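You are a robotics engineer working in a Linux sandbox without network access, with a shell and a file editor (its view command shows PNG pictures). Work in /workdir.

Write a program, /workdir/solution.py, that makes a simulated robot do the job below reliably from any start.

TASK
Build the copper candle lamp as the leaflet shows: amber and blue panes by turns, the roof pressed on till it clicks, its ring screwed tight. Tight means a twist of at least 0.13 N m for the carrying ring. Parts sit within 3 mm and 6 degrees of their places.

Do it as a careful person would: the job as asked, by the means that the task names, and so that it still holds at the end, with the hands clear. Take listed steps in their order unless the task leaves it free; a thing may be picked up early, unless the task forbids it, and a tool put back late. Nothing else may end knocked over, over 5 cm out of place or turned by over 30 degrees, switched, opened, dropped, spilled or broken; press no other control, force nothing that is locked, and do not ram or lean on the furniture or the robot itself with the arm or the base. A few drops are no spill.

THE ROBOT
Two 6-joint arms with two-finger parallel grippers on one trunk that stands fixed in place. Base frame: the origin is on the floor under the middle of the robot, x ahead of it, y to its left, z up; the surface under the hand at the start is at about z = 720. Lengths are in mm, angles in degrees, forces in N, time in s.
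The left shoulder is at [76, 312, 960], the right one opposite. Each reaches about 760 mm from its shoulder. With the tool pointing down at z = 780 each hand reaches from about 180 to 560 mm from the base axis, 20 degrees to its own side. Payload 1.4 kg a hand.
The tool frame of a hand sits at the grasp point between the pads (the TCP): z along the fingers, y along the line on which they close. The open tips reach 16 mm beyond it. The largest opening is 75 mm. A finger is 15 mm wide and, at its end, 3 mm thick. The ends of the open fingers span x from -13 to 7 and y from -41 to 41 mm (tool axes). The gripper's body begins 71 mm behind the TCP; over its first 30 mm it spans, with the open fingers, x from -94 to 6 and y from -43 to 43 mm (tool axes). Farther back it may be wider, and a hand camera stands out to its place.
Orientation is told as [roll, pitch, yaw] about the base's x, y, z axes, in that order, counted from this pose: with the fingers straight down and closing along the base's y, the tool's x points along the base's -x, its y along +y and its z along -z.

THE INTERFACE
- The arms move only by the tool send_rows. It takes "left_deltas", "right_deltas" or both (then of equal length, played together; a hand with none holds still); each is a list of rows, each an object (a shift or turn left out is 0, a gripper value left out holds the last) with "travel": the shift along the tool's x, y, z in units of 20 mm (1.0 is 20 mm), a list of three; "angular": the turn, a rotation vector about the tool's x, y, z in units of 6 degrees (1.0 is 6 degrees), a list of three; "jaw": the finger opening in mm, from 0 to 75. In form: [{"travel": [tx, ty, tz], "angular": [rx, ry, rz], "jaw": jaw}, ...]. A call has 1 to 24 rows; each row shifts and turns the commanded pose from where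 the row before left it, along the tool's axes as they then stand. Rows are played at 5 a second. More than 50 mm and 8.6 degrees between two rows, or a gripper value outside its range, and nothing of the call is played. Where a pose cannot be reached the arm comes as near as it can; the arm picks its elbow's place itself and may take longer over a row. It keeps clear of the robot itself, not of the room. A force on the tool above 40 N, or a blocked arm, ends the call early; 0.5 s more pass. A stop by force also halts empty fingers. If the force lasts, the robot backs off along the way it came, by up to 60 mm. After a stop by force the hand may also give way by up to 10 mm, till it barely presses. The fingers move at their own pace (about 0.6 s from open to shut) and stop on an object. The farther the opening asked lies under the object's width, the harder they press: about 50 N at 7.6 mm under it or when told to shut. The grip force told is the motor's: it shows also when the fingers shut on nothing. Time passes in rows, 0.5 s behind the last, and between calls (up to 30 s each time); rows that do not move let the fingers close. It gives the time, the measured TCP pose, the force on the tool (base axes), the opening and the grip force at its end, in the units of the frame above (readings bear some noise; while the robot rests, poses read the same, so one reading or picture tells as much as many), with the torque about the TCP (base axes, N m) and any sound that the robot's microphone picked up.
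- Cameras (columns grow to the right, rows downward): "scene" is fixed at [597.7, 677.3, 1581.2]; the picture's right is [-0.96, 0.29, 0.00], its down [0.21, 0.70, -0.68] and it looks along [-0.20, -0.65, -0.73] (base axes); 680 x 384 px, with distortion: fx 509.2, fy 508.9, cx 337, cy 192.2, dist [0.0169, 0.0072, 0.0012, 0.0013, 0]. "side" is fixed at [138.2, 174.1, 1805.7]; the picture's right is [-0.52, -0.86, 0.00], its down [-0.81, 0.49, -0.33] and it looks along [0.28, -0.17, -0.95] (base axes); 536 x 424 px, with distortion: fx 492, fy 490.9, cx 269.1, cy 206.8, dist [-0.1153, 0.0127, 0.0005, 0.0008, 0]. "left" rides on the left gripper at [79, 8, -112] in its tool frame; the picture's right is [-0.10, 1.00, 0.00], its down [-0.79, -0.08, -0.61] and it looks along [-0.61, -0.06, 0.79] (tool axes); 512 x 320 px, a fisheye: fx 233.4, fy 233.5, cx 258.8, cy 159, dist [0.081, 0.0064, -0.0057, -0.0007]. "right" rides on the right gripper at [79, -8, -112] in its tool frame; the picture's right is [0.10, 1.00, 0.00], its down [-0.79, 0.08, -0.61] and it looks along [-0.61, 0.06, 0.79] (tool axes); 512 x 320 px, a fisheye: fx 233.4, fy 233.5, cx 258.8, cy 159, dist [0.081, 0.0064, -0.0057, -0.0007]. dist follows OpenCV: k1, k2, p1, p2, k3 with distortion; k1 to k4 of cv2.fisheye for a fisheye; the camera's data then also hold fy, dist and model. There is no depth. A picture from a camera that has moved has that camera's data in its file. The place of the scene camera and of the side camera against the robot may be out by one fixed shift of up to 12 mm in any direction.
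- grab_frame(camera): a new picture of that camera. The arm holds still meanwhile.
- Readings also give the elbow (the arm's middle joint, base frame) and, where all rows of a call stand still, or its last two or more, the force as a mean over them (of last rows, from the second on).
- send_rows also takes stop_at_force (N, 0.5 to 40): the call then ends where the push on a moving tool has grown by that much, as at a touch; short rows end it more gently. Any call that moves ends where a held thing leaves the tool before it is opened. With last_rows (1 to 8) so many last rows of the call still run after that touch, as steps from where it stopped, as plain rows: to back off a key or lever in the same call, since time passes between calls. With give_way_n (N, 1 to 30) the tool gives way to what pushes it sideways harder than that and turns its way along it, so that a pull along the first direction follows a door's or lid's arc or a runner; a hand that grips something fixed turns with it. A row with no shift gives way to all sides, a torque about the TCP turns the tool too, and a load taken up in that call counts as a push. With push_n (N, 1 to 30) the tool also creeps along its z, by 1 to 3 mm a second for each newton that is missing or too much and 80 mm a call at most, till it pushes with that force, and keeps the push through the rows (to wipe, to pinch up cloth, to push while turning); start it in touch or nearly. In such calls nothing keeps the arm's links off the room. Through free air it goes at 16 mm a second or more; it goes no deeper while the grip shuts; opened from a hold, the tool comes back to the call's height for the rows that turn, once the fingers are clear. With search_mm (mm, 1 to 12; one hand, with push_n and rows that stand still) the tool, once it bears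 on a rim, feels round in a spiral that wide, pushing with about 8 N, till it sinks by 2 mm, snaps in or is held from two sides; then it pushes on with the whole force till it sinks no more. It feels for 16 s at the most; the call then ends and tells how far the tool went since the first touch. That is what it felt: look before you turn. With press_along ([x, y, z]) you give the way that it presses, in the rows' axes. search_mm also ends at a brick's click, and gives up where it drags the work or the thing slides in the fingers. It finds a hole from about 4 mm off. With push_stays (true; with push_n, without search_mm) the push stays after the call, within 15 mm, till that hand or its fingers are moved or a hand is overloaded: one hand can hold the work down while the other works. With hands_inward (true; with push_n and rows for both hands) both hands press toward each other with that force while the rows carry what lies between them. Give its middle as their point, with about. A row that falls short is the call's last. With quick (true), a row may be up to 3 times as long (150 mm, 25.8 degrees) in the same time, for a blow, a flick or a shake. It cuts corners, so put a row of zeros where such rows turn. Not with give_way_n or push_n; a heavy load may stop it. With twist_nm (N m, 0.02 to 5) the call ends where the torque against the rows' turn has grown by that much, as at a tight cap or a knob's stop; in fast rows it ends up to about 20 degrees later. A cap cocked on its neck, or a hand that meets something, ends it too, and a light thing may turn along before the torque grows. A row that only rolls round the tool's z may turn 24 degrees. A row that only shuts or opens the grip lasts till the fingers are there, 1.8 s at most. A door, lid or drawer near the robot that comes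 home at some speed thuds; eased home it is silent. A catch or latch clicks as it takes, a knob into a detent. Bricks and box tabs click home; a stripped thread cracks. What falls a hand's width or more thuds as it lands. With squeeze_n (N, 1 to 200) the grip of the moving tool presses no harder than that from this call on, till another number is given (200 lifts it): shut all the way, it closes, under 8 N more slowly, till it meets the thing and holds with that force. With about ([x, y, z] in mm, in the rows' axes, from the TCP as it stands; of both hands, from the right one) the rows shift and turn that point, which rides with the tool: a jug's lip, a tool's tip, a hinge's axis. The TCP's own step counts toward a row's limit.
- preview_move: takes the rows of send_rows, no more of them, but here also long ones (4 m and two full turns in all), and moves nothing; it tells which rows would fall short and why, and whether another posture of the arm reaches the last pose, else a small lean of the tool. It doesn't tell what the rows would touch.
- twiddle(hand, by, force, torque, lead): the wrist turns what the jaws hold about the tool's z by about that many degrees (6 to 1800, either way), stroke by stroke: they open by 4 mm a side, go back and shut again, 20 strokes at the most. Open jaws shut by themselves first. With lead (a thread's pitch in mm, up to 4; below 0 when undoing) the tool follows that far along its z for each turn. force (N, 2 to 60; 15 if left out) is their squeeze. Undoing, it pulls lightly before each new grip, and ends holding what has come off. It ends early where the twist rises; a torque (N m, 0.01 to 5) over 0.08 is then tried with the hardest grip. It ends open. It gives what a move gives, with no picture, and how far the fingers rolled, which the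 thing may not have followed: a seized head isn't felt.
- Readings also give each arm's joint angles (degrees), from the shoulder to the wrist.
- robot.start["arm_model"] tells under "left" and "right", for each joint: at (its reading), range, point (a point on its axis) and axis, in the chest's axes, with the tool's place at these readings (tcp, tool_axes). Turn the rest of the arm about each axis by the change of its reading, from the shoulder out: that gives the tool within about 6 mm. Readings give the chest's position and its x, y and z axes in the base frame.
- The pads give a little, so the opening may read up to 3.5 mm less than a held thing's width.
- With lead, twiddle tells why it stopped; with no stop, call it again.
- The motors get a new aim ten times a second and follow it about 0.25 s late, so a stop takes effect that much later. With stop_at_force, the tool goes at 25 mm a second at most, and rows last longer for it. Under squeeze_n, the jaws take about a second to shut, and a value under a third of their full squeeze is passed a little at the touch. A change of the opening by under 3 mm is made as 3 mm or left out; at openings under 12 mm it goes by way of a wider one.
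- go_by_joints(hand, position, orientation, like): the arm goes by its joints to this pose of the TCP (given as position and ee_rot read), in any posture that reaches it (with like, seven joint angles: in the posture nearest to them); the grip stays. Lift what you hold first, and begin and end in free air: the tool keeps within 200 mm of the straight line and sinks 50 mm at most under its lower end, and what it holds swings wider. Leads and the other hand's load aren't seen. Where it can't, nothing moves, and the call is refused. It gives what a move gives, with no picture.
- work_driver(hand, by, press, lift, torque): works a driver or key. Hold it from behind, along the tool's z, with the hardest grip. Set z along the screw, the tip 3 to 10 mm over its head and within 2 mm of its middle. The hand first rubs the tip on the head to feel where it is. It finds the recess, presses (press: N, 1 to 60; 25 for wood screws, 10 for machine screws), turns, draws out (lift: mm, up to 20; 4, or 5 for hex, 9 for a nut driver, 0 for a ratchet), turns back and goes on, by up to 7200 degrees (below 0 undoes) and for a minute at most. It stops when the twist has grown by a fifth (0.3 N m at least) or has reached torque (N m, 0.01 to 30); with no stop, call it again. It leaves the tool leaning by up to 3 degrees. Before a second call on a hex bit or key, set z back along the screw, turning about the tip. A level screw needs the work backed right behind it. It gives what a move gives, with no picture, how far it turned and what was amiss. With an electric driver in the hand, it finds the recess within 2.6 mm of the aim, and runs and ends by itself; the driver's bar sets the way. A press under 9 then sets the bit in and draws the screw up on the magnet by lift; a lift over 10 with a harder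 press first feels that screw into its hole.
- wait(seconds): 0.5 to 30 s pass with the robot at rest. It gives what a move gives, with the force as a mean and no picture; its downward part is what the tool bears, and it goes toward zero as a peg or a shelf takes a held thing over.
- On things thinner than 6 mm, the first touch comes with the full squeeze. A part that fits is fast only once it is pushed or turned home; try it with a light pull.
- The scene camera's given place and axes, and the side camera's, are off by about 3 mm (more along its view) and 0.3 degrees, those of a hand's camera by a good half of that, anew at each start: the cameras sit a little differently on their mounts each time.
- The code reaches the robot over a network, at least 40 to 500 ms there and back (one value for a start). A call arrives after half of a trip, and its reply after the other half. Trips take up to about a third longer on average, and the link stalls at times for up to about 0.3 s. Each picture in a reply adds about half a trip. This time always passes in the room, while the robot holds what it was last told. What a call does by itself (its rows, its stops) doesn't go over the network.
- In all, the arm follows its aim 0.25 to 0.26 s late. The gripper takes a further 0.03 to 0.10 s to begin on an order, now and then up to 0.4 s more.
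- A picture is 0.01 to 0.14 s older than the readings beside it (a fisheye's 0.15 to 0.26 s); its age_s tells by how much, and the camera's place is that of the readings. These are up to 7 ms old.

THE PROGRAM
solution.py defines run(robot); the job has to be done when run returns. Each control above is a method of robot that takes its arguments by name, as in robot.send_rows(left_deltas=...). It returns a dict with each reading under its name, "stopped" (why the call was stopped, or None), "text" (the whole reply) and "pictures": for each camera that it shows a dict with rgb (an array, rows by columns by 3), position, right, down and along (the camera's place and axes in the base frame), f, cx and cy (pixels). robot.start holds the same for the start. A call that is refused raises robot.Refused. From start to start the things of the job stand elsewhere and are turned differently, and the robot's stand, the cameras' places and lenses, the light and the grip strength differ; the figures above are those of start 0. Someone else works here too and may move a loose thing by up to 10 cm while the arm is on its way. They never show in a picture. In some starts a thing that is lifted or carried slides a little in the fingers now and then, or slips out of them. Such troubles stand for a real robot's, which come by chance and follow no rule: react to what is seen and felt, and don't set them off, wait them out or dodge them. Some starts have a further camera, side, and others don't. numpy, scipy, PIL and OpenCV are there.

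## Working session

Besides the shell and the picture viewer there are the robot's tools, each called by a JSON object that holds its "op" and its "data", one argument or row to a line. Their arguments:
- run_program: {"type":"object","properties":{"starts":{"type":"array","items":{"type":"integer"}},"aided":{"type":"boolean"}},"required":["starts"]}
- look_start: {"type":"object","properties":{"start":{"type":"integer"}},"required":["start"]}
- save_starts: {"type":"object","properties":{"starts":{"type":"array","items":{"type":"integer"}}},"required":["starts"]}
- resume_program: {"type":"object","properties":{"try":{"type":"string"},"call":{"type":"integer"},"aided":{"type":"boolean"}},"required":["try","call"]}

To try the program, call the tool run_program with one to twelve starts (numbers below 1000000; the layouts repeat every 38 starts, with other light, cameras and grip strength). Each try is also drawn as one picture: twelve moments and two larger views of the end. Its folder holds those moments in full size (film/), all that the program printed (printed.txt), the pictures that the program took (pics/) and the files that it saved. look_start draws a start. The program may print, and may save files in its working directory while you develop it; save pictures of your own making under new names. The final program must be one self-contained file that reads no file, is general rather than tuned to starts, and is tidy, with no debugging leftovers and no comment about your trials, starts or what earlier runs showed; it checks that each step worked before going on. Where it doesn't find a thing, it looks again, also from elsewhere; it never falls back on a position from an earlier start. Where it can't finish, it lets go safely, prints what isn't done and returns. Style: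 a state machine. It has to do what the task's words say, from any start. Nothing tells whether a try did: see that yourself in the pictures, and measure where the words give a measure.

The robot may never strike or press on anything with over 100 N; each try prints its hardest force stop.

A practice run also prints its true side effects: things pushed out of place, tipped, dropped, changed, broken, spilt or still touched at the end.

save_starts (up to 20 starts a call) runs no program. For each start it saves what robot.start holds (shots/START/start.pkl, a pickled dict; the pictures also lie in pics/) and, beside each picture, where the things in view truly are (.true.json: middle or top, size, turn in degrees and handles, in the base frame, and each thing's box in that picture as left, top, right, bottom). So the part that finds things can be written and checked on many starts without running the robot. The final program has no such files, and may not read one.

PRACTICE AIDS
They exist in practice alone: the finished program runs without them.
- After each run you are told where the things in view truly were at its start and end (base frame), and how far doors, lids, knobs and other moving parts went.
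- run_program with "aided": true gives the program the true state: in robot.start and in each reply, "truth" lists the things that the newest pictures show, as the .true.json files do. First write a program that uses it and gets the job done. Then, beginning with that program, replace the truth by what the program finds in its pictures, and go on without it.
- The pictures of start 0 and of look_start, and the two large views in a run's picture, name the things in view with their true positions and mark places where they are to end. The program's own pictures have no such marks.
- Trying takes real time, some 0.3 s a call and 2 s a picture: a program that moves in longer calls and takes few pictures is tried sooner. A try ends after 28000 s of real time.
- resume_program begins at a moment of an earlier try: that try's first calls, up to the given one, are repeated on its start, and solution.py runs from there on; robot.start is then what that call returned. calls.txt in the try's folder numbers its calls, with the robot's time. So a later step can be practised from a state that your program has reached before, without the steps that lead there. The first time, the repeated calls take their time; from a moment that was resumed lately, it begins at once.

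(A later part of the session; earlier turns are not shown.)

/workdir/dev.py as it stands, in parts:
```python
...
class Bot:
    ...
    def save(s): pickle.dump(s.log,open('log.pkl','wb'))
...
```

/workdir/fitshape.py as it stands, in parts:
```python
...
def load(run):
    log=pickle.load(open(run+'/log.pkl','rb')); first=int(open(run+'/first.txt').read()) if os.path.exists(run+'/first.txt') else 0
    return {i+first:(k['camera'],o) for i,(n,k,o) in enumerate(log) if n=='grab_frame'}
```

View /workdir/runs/067_start175/film.png

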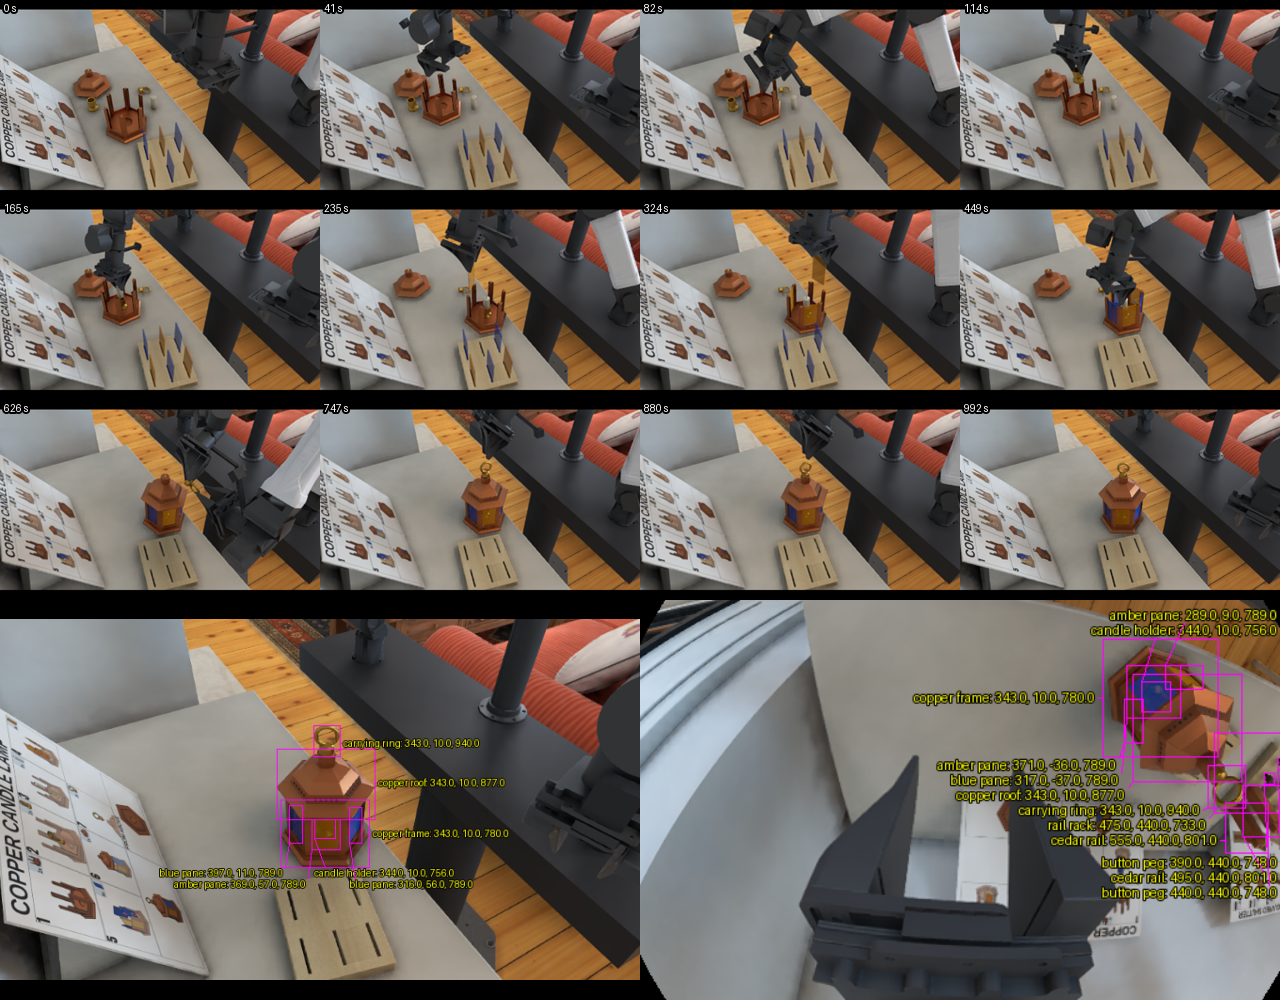

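View /workdir/runs/067_start178/film.png

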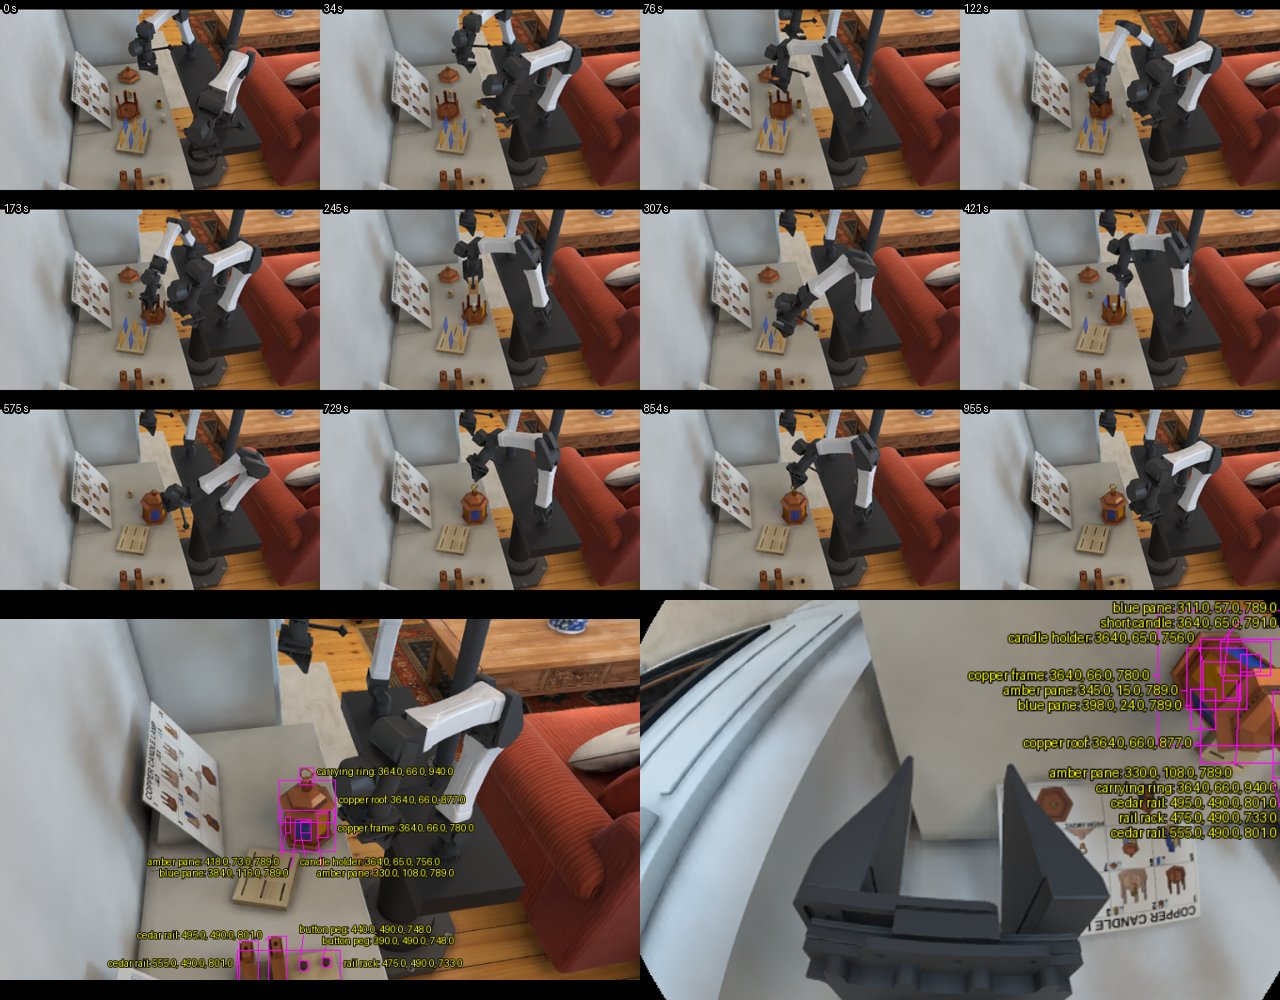

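```bash
cd /workdir && sed -n 1900,2236p final.py
```

```text
        """Sets the other hand where its camera sees a point from the side."""
        observer, across = arm.other, arm.pose[:3, 1]

        def merit(tool):
            sight = target - apply(tool, observer.eye)
            square = abs(unit(sight) @ across) + unit(sight)[2] - abs(unit(sight) @ tool[:3, 1]) / 3
            return square - np.linalg.norm(sight) / 300 + min(observer.margin(tool), 20) / 100

        spots = [tool for distance in (220, 260, 310, 370)
                 for tool in observer.viewpoints(target, distance, leans, (-0.5, -0.25, 0, 0.25, 0.5))]
        observer.travel(*sorted(spots, key=merit, reverse=True)[:12:2])

    def carry(self, arm, seats):
        """Takes the held part to above the best of its seats; returns that seat."""
        handling, grip = HANDLING[arm.held.shape], inverse(arm.held.place)
        rate = self.planner.rate_place(arm, arm.held_name)
        seat = max(seats, key=lambda seat: rate(grip, seat))
        if rate(grip, seat) <= 0:
            raise Awkward(f"the {arm.held_name} can't be put in as it is held")
        arm.other.park()
        arm.travel(shift(z=handling.hover) @ self.frame.pose @ seat @ grip)
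        return seat

    def fit_inside(self, arm, seat):
        """Lowers the holder or the candle between the posts and presses it into its seat, if need be nearer or farther."""
        handling = HANDLING[arm.held.shape]
        self.watch(arm, part=False, again=False)
        self.align(arm, shift(z=handling.hover) @ seat, 3, part=False)
        to_camera = unit((inverse(self.frame.pose) @ arm.pose)[:3, 0] * [1, 1, 0])
        for nearer, feel in ((-0.2, {}), (-0.7, {}), (-2, {}), (1.5, {}), (-0.5, {"search_mm": 3})):
            for height, tolerance in ((22, 2.5), (6, 1.0)):
                self.align(arm, shift(*nearer * to_camera + (handling.entry + height) * UP) @ seat, tolerance, part=False)
            arm.press(6, rows=10, **feel)
            self.watch(arm, part=False)
            if np.all(np.abs(self.offset(arm, seat)) < [8, 8, handling.entry / 3 + 1]):
                return self.let_go(arm, seat, self.frame)
            self.correct_depth(arm, handling.entry + HEIGHT_BIAS - self.offset(arm, seat)[2])
            arm.lift_off()
        raise Trouble(f"the {arm.held_name} does not go into its seat")

    @staticmethod
    def correct_depth(arm, higher):
        """Brings a held part's record near the height of what it has touched, along the line of sight, where it is least sure."""
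        sight = arm.held.pose[:3, 3] - apply(arm.pose, arm.eye)
        if 1.8 < abs(higher) < 12:
            arm.held.pose = shift(*0.75 * sight * higher / sight[2]) @ arm.held.pose

    def probe_grooves(self, arm, seat, way):
        """Moves a pane by (aside, depth) steps, counted from the posts' tops; tells whether it has followed them in."""
        entry, across = HANDLING[arm.held.shape].entry, arm.held.pose[:3, 1]
        height = self.offset(arm, seat)[2] - entry
        arm.glide(*[shift(*(aside * across - (height + depth) * UP)) @ arm.aim for aside, depth in way], speed=15, rest=2)
        self.watch(arm)
        beside, _, height = inverse(seat)[:3, :3] @ self.offset(arm, seat)
        return abs(beside) < 3 and entry - height > 0.75 * way[-1][1] - 2

    def fit_pane(self, arm, seat):
        """Finds the grooves with the pane's lower corners, lowers it as far as the fingers allow and lets it slide home."""
        name, handling = arm.held_name, HANDLING[arm.held.shape]
        self.watch(arm, again=False)
        for beside in (0, 0, 1.2, -1.2, 0, 0):
            self.align(arm, shift(z=handling.entry + 5) @ seat @ shift(x=beside), 1.0)
            start = arm.aim
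            if all(self.probe_grooves(arm, seat, way) for way in (WIGGLE, [(0, 15)])):
                break
            arm.glide(start, shift(z=18) @ start, speed=30, rest=1)
            self.watch(arm)
        else:
            raise Trouble(f"the {name} does not find its grooves")
        lowest = drop_height(arm.held.shape, seat @ inverse(arm.held.place))
        for height in (lowest / 2 + 47, lowest):
            arm.nudge(self.frame.pose @ shift(z=height) @ seat @ inverse(arm.held.pose))
            if self.offset(arm, seat)[2] > height + 10:
                raise Trouble(f"the {name} does not run down its grooves")
        self.let_go(arm, seat, self.frame)
        if not self.scout.shows_seated(arm.look(), self.things[name]):
            raise Lost(name)

    def fit_roof(self, arm, seat):
        """Lowers the roof until its skirt goes over the posts."""
        handling = HANDLING[ROOF]
        self.post_observer(arm, apply(self.frame.pose, seat[:3, 3]), (35, 45, 55))
        self.watch(arm, again=False)
        for _ in range(4):
            self.align(arm, shift(z=handling.entry + 14) @ seat, 2)
            self.align(arm, shift(z=handling.entry + 4) @ seat, 1.2, frame=False)
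            arm.press(5, search_mm=4)
            self.watch(arm, frame=False)
            if self.offset(arm, seat)[2] < 5:
                break
            arm.lift_off()
        else:
            raise Trouble("the roof does not go over the posts")
        self.let_go(arm, seat, self.frame)
        self.frame.shape = ROOFED_FRAME
        del self.things["roof"]

    def press_roof(self, arm, grip):
        """Presses on the knob, harder and harder, until the roof clicks; else takes the roof off again."""
        self.grasp(arm, "frame", grip)
        start = arm.aim
        for _ in range(20):
            force = np.array(arm.reading("force"))
            if CLICK in self.sounds or force[2] > 34:
                break
            arm.glide(shift(*0.5 * force[:2], -2.5) @ arm.aim, rest=2)
        arm.glide(start, speed=30, rest=1)
        if CLICK not in self.sounds:
            self.frame.shape = FRAME
            arm.hold("roof", self.frame.pose @ shift(z=ROOF_SEAT))
            raise Trouble("the roof does not click")
        arm.release(20)
        arm.glide(shift(z=40) @ arm.aim, rest=1)
        self.scout.sight(arm.look(), "frame")

    # -- the ring

    def measure_ring(self, arm):
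        """Takes the held ring's place over the stud from the side, and the lamp's from the hand's own camera."""
        view = arm.other.look()
        self.scout.sight_held(view, arm, FROM_OTHER_HAND)
        self.scout.sight(view, "frame")
        seen = inverse(self.frame.pose) @ arm.held.pose
        view = arm.look()
        self.scout.sight(view, "frame")
        place = inverse(arm.pose) @ self.frame.pose @ seen
        lean = np.degrees(np.arctan2(place[0, 2], place[2, 2]))
        arm.held.place = shift(place[0, 3], 0, place[2, 3]) @ turn(y=lean) @ turn(z=0 if place[1, 1] > 0 else 180)
        self.scout.sight_across(view, arm)

    def fit_ring(self, arm, seat):
        """Sets the ring on the stud and gives it its first turn."""
        handling = HANDLING[RING]
        self.post_observer(arm, apply(self.frame.pose, seat[:3, 3]), (15, 25, 35, 45))
        self.measure_ring(arm)
        for feel in ({}, {"search_mm": 3}, {"search_mm": 3}, {"search_mm": 4}):
            self.align(arm, shift(z=handling.entry + 10) @ seat, 2)
            self.measure_ring(arm)
            self.align(arm, shift(z=handling.entry + 3) @ seat, 1.0)
            arm.press(4, rows=8, **feel)
            place = self.scout.ring_on_stud(arm.look(), arm.held.pose)
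            if place is not None and place[2, 3] < THREAD_START + 1.5:
                break
            arm.lift_off(18)
        else:
            raise Trouble("the ring does not go on the stud")
        arm.other.park()
        self.things["ring"] = Thing(RING, place, self.frame)
        arm.held = arm.held_name = None
        self.turn_ring(arm, handling, FIRST_STROKE)

    def check_ring(self, arm, turned=0):
        if not self.scout.sight_ring(arm.look(), turned):
            raise Lost("ring")

    def grip_ring(self, arm, handling, grip):
        ring = self.things["ring"]
        arm.other.park()
        arm.jaws(handling.gape)
        arm.travel(shift(z=handling.lift) @ ring.pose @ grip)
        for _ in range(2):
            self.check_ring(arm)
            if gap(ring.pose @ grip, arm.pose)[1] > 20:
                raise Trouble("the ring is not turned as it was")
            arm.nudge(ring.pose @ grip @ inverse(arm.pose))
        if not arm.close_on(handling):
            raise Trouble("the fingers did not close on the ring")

    def turn_ring(self, arm, handling, angle):
        """Gives the ring a stroke; tells whether it is snug, as it resists, and tight, as it takes the whole lamp along."""
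        ring, yaw = self.things["ring"], bearing(self.frame.pose[:3, 0])
        gone = arm.twist(ring.pose[:3, 3], angle, 5, twist_nm=0.2)
        snug = bool(arm.job.reply["stopped"])
        if gone < angle - 10 and handling is not RING_BY_RIM:
            gone += arm.twist(ring.pose[:3, 3], min(25, angle - gone), 2.5)
        torque = arm.reading("ft_torque")[2]
        ring.place = ring.place @ turn(z=-gone)
        arm.jaws(handling.gape)
        arm.glide(shift(z=handling.lift) @ arm.aim, rest=1)
        self.check_ring(arm, min(gone, 44))
        taken_along = 8 < (yaw - bearing(self.frame.pose[:3, 0])) % 60 < 52
        return snug, handling is not RING_BY_RIM and torque > TIGHT and taken_along and ring.place[2, 3] < THREAD_START - 1


# ---------------------------------------------------------------- the job

ORDER = ("holder", "candle", *RACK_SLOTS, "roof", "ring")
MOST_SETBACKS, MOST_MOVES, MOST_STROKES = 6, 3, 40


class Job:
    """The state machine: each state is a method that returns the next one."""

    def __init__(self, robot):
        self.robot, self.reply, self.sounds = robot, robot.start, set()
        self.calibration, self.room = Calibration(robot.start), Room()
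        self.things = self.room.things
        self.arms = {side: Arm(self, side) for side in SHOULDER}
        self.scout, self.planner = Scout(self), Planner(self)
        self.worker = Worker(self)
        self.left, self.plan, self.trouble = list(ORDER), Plan(), None
        self.surveyed = self.snug = self.tight = False
        self.setbacks = self.moves = self.strokes = 0

    def run(self):
        state = self.survey
        while state:
            try:
                state = state()
            except (Trouble, self.robot.Refused) as trouble:
                print("Setback:", trouble)
                self.trouble = trouble
                self.setbacks += 1
                for arm in self.arms.values():
                    arm.mishaps += [] if arm.parked else [arm.aim]
                state = self.report if state == self.withdraw else self.recover if self.setbacks <= MOST_SETBACKS else self.withdraw

    @property
    def holding(self):
        return next((arm for arm in self.arms.values() if arm.held), None)

    def survey(self):
        self.scout.survey()
        self.surveyed = True
        return self.choose

    def choose(self):
        """Plans the next part, and first makes things handier if that is needed."""
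        if not self.left:
            return self.screw
        if self.left[0] == "roof" and self.things["frame"].shape is ROOFED_FRAME:
            return self.press_roof
        self.plan = self.planner.part(self.left)
        if self.plan.rating < HANDY and self.moves < MOST_MOVES:
            plan = self.planner.sliding(self.left)
            plan = best_of([plan, self.planner.moving(self.left)]) if plan.rating < HANDY / 2 else plan
            if plan.rating > 1.5 * self.plan.rating + 0.02:
                self.plan = plan
                return self.slide_frame if plan.name == "frame" else self.move_part
        if self.plan.rating < HANDY / 2 and self.room.widen(10):
            return self.choose
        if self.plan.arm is None:
            raise Trouble(f"no hand can put the {self.left[0]} in")
        return self.pick

    def slide_frame(self):
        self.worker.slide_frame(self.plan.arm, self.plan.grip, self.plan.spot)
        self.moves += 1
        return self.choose

    def move_part(self):
        self.worker.pick(self.plan.arm, self.plan.name, self.plan.grip)
        self.worker.set_down(self.plan.arm, self.plan.spot)
        self.moves += 1
        return self.choose

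    def pick(self):
        self.worker.pick(self.plan.arm, self.plan.name, self.plan.grip)
        return self.hand_over if self.plan.meeting else self.put_in

    def hand_over(self):
        self.worker.hand_over(self.plan.arm, *self.plan.meeting)
        return self.put_in

    def put_in(self):
        arm, worker = self.holding, self.worker
        fit = {HOLDER: worker.fit_inside, CANDLE: worker.fit_inside, ROOF: worker.fit_roof, RING: worker.fit_ring}
        self.sounds.clear()
        fit.get(arm.held.shape, worker.fit_pane)(arm, worker.carry(arm, self.plan.seats))
        return self.press_roof if self.left[0] == "roof" else self.next_part

    def press_roof(self):
        self.plan = self.planner.pressing()
        self.worker.press_roof(self.plan.arm, self.plan.grip)
        return self.next_part

    def next_part(self):
        self.left.remove(self.plan.name)
        self.note_progress()
        return self.choose

    def note_progress(self):
        self.setbacks = self.moves = 0
        for arm in self.arms.values():
            arm.mishaps.clear()

    def screw(self):
        self.strokes += 1
        if self.strokes > MOST_STROKES:
            return self.withdraw
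        arm, handling, grip, angle = self.planner.stroke(self.snug)
        self.worker.grip_ring(arm, handling, grip)
        self.snug, self.tight = self.worker.turn_ring(arm, handling, angle)
        self.note_progress()
        return self.withdraw if self.tight else self.screw

    def recover(self):
        """Gets the hands clear, finds again what has gone astray, and takes the work up where it stands."""
        self.reply = self.robot.wait(seconds=1)
        for arm in self.arms.values():
            arm.check_hold()
        for arm in self.arms.values():
            self.worker.back_off(arm)
        if not self.surveyed:
            return self.survey
        if isinstance(self.trouble, Lost):
            self.room.missing.add(self.trouble.name)
        for name in sorted(self.room.missing):
            self.scout.search(name)
            self.room.missing.remove(name)
        mounted = {name for name, thing in self.things.items() if thing.parent is self.things["frame"]}
        if self.left and self.plan.name in mounted & set(self.left):
            return self.next_part
        self.left = self.left or ([] if "ring" in mounted else ["ring"])
        arm = self.holding
        if arm and self.plan.seats and not isinstance(self.trouble, Awkward) and self.worker.inspect(arm):
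            return self.hand_over if self.plan.meeting and arm is self.plan.arm else self.put_in
        if arm:
            self.scout.search(self.worker.put_aside(arm))
        return self.choose

    def withdraw(self):
        """Lets go safely and takes the hands clear."""
        for arm in self.arms.values():
            self.worker.back_off(arm)
            if arm.held:
                self.worker.put_aside(arm)
            arm.park()
        return self.report

    def report(self):
        undone = [f"the {name} is not put in" for name in self.left] + ([] if self.tight else ["the ring is not screwed tight"])
        print("Not done: " + "; ".join(undone) if undone else "The lamp is built.")


def run(robot):
    Job(robot).run()
```

```bash
cd /workdir && cat tmp/strip.py | head -30; ls runs/067_start175/pics | head -4; python - <<'E'
import json,glob,os
fs=sorted(glob.glob('runs/067_start175/pics/*.json'))
print(json.load(open(fs[5])))
out=[]
for f in fs:
    d=json.load(open(f)); p=d['position']
    out.append('%s(%d,%d,%d)'%(os.path.basename(f)[:-5].replace('_left','L').replace('_right','R'),*p))
print(' '.join(out[85:]))
E
```

```text
import sys, glob, os
from PIL import Image, ImageDraw
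def pics(run):
    calls=[l.split() for l in open(f'runs/{run}/calls.txt')]
    grabs=[(int(c[0]),float(c[1])) for c in calls if c[3]=='grab_frame']
    fs=[f for f in sorted(glob.glob(f'runs/{run}/pics/*.png')) if not os.path.basename(f).startswith('000')]
    return list(zip(grabs,fs))
if __name__=='__main__':
    run,a,b,step=sys.argv[1],int(sys.argv[2]),int(sys.argv[3]),int(sys.argv[4])
    box=tuple(map(int,sys.argv[5].split(','))) if len(sys.argv)>5 else (156,20,356,220)
    sel=[(g,f) for g,f in pics(run) if a<=g[0]<=b][::step]
    w,h=box[2]-box[0],box[3]-box[1]; k=1.5
    W,H=int(w*k),int(h*k); cols=5
    im=Image.new('RGB',(W*cols,H*((len(sel)+cols-1)//cols)))
    for i,(g,f) in enumerate(sel):
        t=Image.open(f).crop(box).resize((W,H),Image.BICUBIC); ImageDraw.Draw(t).text((3,3),f'{g[0]} {g[1]} {os.path.basename(f)}',fill='yellow')
        im.paste(t,(W*(i%cols),H*(i//cols)))
    im.save('tmp/strip.png'); print(len(sel),im.size)
000_left.json
000_left.png
000_right.json
000_right.png
{'position': [224.7, 122.5, 1089.2], 'right': [-0.1539, 0.9878, 0.0244], 'down': [0.6049, 0.0747, 0.7928], 'along': [0.7813, 0.1367, -0.609], 'f': 233.4, 'cx': 258.8, 'cy': 159.0, 'fy': 233.5, 'dist': [0.081, 0.0064, -0.0057, -0.0007], 'model': 'fisheye', 'age_s': 0.195}
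230L(185,-18,1026) 235L(183,-18,995) 239L(266,180,984) 241L(273,176,951) 243L(276,177,929) 246L(276,178,1026) 248L(227,124,1058) 251L(227,125,1044) 253L(227,125,1035) 255L(227,125,1027) 260L(228,124,995) 263L(325,168,948) 266L(338,161,917) 268L(347,160,897) 271L(348,160,995) 274L(355,79,1027) 276L(356,81,1015) 278L(354,80,1014) 281L(354,78,1014) 283L(355,79,1005) 285L(355,79,998) 290L(357,78,965) 293L(296,263,945) 295L(311,257,917) 298L(319,254,898) 301L(320,254,995) 303L(262,0,1026) 305L(264,2,1013) 307L(264,2,1002) 309L(264,2,997) 315L(264,0,963) 321L(324,110,969) 327L(371,158,946) 334L(370,196,990) 336L(329,-41,1036) 342L(281,-99,988) 344L(209,-112,994) 348L(408,84,1050) 350L(241,117,1025) 352L(239,116,1024) 356R(352,-332,896) 358R(366,-326,863) 360R(379,-321,846) 363R(376,-321,874) 367L(274,256,896) 369L(274,256,896) 371L(274,256,896) 373L(274,256,896) 375L(274,256,896) 377L(274,256,896) 384L(262,102,1066) 386L(269,93,1036) 388L(271,89,1014) 398L(272,90,1051) 403R(267,-152,916) 405R(271,-147,879) 407R(271,-147,858) 410R(270,-146,884) 415L(317,270,1083) 418L(323,242,1067) 420L(327,226,1059) 425R(131,119,985) 430R(275,-264,1047) 431L(203,53,1024) 434L(202,57,1012) 436L(204,55,1013) 437R(275,-264,1046) 438L(204,55,1013) 440L(204,55,1009) 442L(199,54,995) 444L(199,55,990) 446L(201,53,981) 449L(201,56,996) 451L(203,57,1007) 453L(203,57,1008) 454R(275,-264,1046) 455L(203,57,1008) 457L(202,56,1004) 459L(200,55,999) 461L(200,53,997) 464L(193,50,971) 469L(363,158,1004) 472L(203,54,1036) 474L(199,43,990) 480L(366,148,1028) 484L(202,46,1036) 486L(199,36,993) 492L(358,151,1026) 495L(200,33,1035) 497L(198,32,988) 503L(354,151,1024) 507L(201,28,1037) 509L(198,27,992) 515L(383,143,1026) 518L(207,65,1035) 520L(207,63,989) 526L(383,143,1028) 530L(206,61,1035) 532L(204,52,990) 538L(374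,144,1025) 541L(203,47,1037) 543L(204,53,990) 549L(375,146,1026) 553L(202,44,1035) 555L(201,40,992) 561L(362,149,1023) 564L(200,37,1035) 566L(201,39,987) 572L(368,147,1024) 575L(200,39,1035) 577L(199,31,992) 584L(354,150,1026) 587L(200,29,1033) 589L(199,29,987) 595L(364,149,1027) 598L(200,40,1035) 600L(199,32,990) 608L(227,94,1023)
```

```bash
cd /workdir && python - <<'E'
from PIL import Image, ImageDraw
import glob
ids=[309,315,321,327,334,336,342,344,348,350,352,356]
im=Image.new('RGB',(512*3,320*4))
for i,k in enumerate(ids):
    f=glob.glob(f'runs/067_start175/pics/{k}_*.png')[0]
    t=Image.open(f).convert('RGB'); ImageDraw.Draw(t).text((4,4),str(k),fill='yellow'); im.paste(t,(512*(i%3),320*(i//3)))
im.save('tmp/m.png')
E
grep -n "def search" -A75 final.py | sed -n 1,150p; grep -n "def shows_seated" -A22 final.py; grep -n "    def sight(" -A40 final.py
```

```text
1255:    def search(self, name):
1256-        """Looks for a thing round its last place, then on the whole table."""
1257-        thing = self.things[name]
1258-        if thing.parent is self.things["frame"] and self.mounted(name):
1259-            return
1260-        if self.in_rack(name):
1261-            before = thing.pose
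1262-            self.search("rack")
1263-            if gap(before, thing.pose)[0] > 8:
1264-                return
1265-        where = self.find(name, list(self.views_round(name, self.job.arms.values(), 280)), thing.centre[:2] + [[-130], [130]])
1266-        if where is None:
1267-            where = self.find(name, self.survey_views(), TABLE_CORNERS)
1268-        if where is None:
1269-            raise Trouble(f"the {name} is nowhere to be seen")
1270-        if name == "frame":
1271-            where = where @ turn(z=60 * round((bearing(thing.pose[:3, 0]) - bearing(where[:3, 0])) / 60))
1272-        if name in RACK_SLOTS and tilt(where) > 90:
1273-            where = where @ PANE_FLIP
1274-        thing.place, thing.parent = where, None
1275-        for slot in self.free_slots(name) if name in RACK_SLOTS else ():
1276-            if gap(self.things["rack"].pose @ slot, where)[0] < 6 and tilt(where) < 10:
1277-                thing.place, thing.parent = slot, self.things["rack"]
1278-        if name == "candle" and thing.lying:
1279-            self.find_wick(thing)
1280-
1281-    def find_wick(self, candle):
1282-        """Turns the record of a lying candle end for end if the wick's thin line shows at its foot."""
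1283-        lines = np.zeros(2)
1284-        for view in self.views_round("candle", self.job.arms.values(), 180, 4):
1285-            self.sight(view, "candle", again=True)
1286-            for k, end in enumerate((STANDING, CANDLE_FLIP)):
1287-                wick = apply(inverse(view.camera) @ candle.pose @ end, np.outer(CANDLE_HEIGHT + np.arange(1.5, 5), UP))
1288-                across = np.outer(np.arange(-4, 4.1, 0.5), unit(np.cross(wick[0], wick[-1])))
1289-                profile = sample(view.image, view.pixels(wick[:, None] + across)).mean((0, 2))
1290-                lines[k] += np.abs(2 * profile[3:-3] - profile[:-6] - profile[6:]).max()
1291-        if lines[1] > lines[0]:
1292-            candle.pose = candle.pose @ CANDLE_FLIP
1293-
1294-    def views_round(self, name, arms, distance, count=3):
1295-        """Takes close views of a thing from several sides, one by one."""
1296-        views = []
1297-        while len(views) < count and (view := self.close_view(self.things[name].centre, views, arms, distance)):
1298-            views.append(view)
1299-            yield view
1300-
1301-    def mounted(self, name):
1302-        """Looks whether the ring or a pane sits on the lamp after all."""
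1303-        views = self.views_round(name, self.job.arms.values(), 200)
1304-        if name == "ring":
1305-            return any(self.sight_ring(view) for view in views)
1306-        return any(self.sight(view, "frame") and self.shows_seated(view, self.things[name]) for view in views)
1307-
1308-    def look_over(self, arm, name):
1309-        """Has an arm's own camera sight a thing that may be hidden from it as the hand closes in."""
1310-        for view in self.views_round(name, [arm], 200, 4):
1311-            if self.sight(view, name, again=True).shown > 0.6:
1312-                return
1313-
1314-    def hiding(self, view, name):
1315-        """The things that may stand between the camera and a thing, or share its colour."""
1316-        thing, eye = self.things[name], view.camera[:3, 3]
1317-        depth = np.linalg.norm(thing.centre - eye)
1318-        found = [other for other in self.others(name) if other is not thing.parent and not (thing.askew and other.shape is RACK)
1319-                 and (np.linalg.norm(other.centre - eye) < depth or other.shape.colour is thing.shape.colour)]
1320-        return found + [arm.held for arm in self.job.arms.values() if arm.held]
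1321-
1322-    def sight(self, view, name, turned=0, again=False):
1323-        """Brings the record of a thing up to date from a view; it may have been turned clockwise.
1324-
1325-        A thing that is looked at again keeps its record if too little of it shows.
1326-        """
1327-        thing, view = self.things[name], view.without(self.hiding(view, name))
1328-        spread = IN_RACK if thing.parent else ASKEW if thing.askew else ON_TABLE
1329-        guess = settled(thing.shape, thing.pose) if spread is ON_TABLE else thing.pose
1330-        sighting = max((Sighting(view, thing.shape, guess @ turn(z=-yaw), spread, (9, 6, 4, 3, 2, 2))
1339:    def shows_seated(view, pane):
1340-        """Whether a pane's top edge shows where it stands once the pane is home."""
1341-        points = lattice((0,), np.linspace(-18, 18, 19), PANE_HEIGHT + np.arange(-4.5, 7.6, 0.5))
1342-        pixels = view.pixels(apply(inverse(view.camera) @ pane.pose, points)).reshape(19, -1, 2)
1343-        tint = pane.shape.edge_colour(np.log(sample(view.image, pixels) + 0.05) / 3) * 1.8
1344-        return np.median(tint[:, :-6] - tint[:, 6:], axis=0).max() > 0.15
1345-
1346-    def sight_ring(self, view, turned=0):
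1347-        """Brings the record of the ring on its stud up to date; tells whether it is there."""
1348-        place = self.ring_on_stud(view, self.things["ring"].pose, turned)
1349-        if place is not None:
1350-            self.things["ring"].place = place
1351-        return place is not None
1352-
1353-    def ring_on_stud(self, view, guess, turned=0):
1354-        """Sights the lamp; returns the ring's place on it, or None if it isn't there."""
1355-        lamp = self.sight(view, "frame", turned).pose
1356-        guess = inverse(lamp) @ guess
1357-        for yaws in ((0,), range(0, 180, 15)):
1358-            guesses = [lamp @ shift(z=guess[2, 3]) @ turn(z=bearing(guess[:3, 0]) + yaw) for yaw in yaws]
1359-            best = max((Sighting(view, RING, each, ON_STUD, (5, 4, 3, 2, 2)) for each in guesses), key=lambda each: each.support)
1360-            if best.match > 0.5:
1361-                place = inverse(lamp) @ best.pose
1322:    def sight(self, view, name, turned=0, again=False):
1323-        """Brings the record of a thing up to date from a view; it may have been turned clockwise.
1324-
1325-        A thing that is looked at again keeps its record if too little of it shows.
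1326-        """
1327-        thing, view = self.things[name], view.without(self.hiding(view, name))
1328-        spread = IN_RACK if thing.parent else ASKEW if thing.askew else ON_TABLE
1329-        guess = settled(thing.shape, thing.pose) if spread is ON_TABLE else thing.pose
1330-        sighting = max((Sighting(view, thing.shape, guess @ turn(z=-yaw), spread, (9, 6, 4, 3, 2, 2))
1331-                        for yaw in np.arange(0, turned + 1, 11)), key=lambda each: each.match)
1332-        if sighting.match > 0.45 and sighting.support > 14:
1333-            thing.pose = sighting.pose
1334-        elif not (again and (sighting.match > 0.2 or sighting.shown < 0.2)):
1335-            raise Lost(name)
1336-        return sighting
1337-
1338-    @staticmethod
1339-    def shows_seated(view, pane):
1340-        """Whether a pane's top edge shows where it stands once the pane is home."""
1341-        points = lattice((0,), np.linspace(-18, 18, 19), PANE_HEIGHT + np.arange(-4.5, 7.6, 0.5))
1342-        pixels = view.pixels(apply(inverse(view.camera) @ pane.pose, points)).reshape(19, -1, 2)
1343-        tint = pane.shape.edge_colour(np.log(sample(view.image, pixels) + 0.05) / 3) * 1.8
1344-        return np.median(tint[:, :-6] - tint[:, 6:], axis=0).max() > 0.15
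1345-
1346-    def sight_ring(self, view, turned=0):
1347-        """Brings the record of the ring on its stud up to date; tells whether it is there."""
1348-        place = self.ring_on_stud(view, self.things["ring"].pose, turned)
1349-        if place is not None:
1350-            self.things["ring"].place = place
1351-        return place is not None
1352-
1353-    def ring_on_stud(self, view, guess, turned=0):
1354-        """Sights the lamp; returns the ring's place on it, or None if it isn't there."""
1355-        lamp = self.sight(view, "frame", turned).pose
1356-        guess = inverse(lamp) @ guess
1357-        for yaws in ((0,), range(0, 180, 15)):
1358-            guesses = [lamp @ shift(z=guess[2, 3]) @ turn(z=bearing(guess[:3, 0]) + yaw) for yaw in yaws]
1359-            best = max((Sighting(view, RING, each, ON_STUD, (5, 4, 3, 2, 2)) for each in guesses), key=lambda each: each.support)
1360-            if best.match > 0.5:
1361-                place = inverse(lamp) @ best.pose
1362-                return shift(z=place[2, 3]) @ turn(z=bearing(place[:3, 0]))
```

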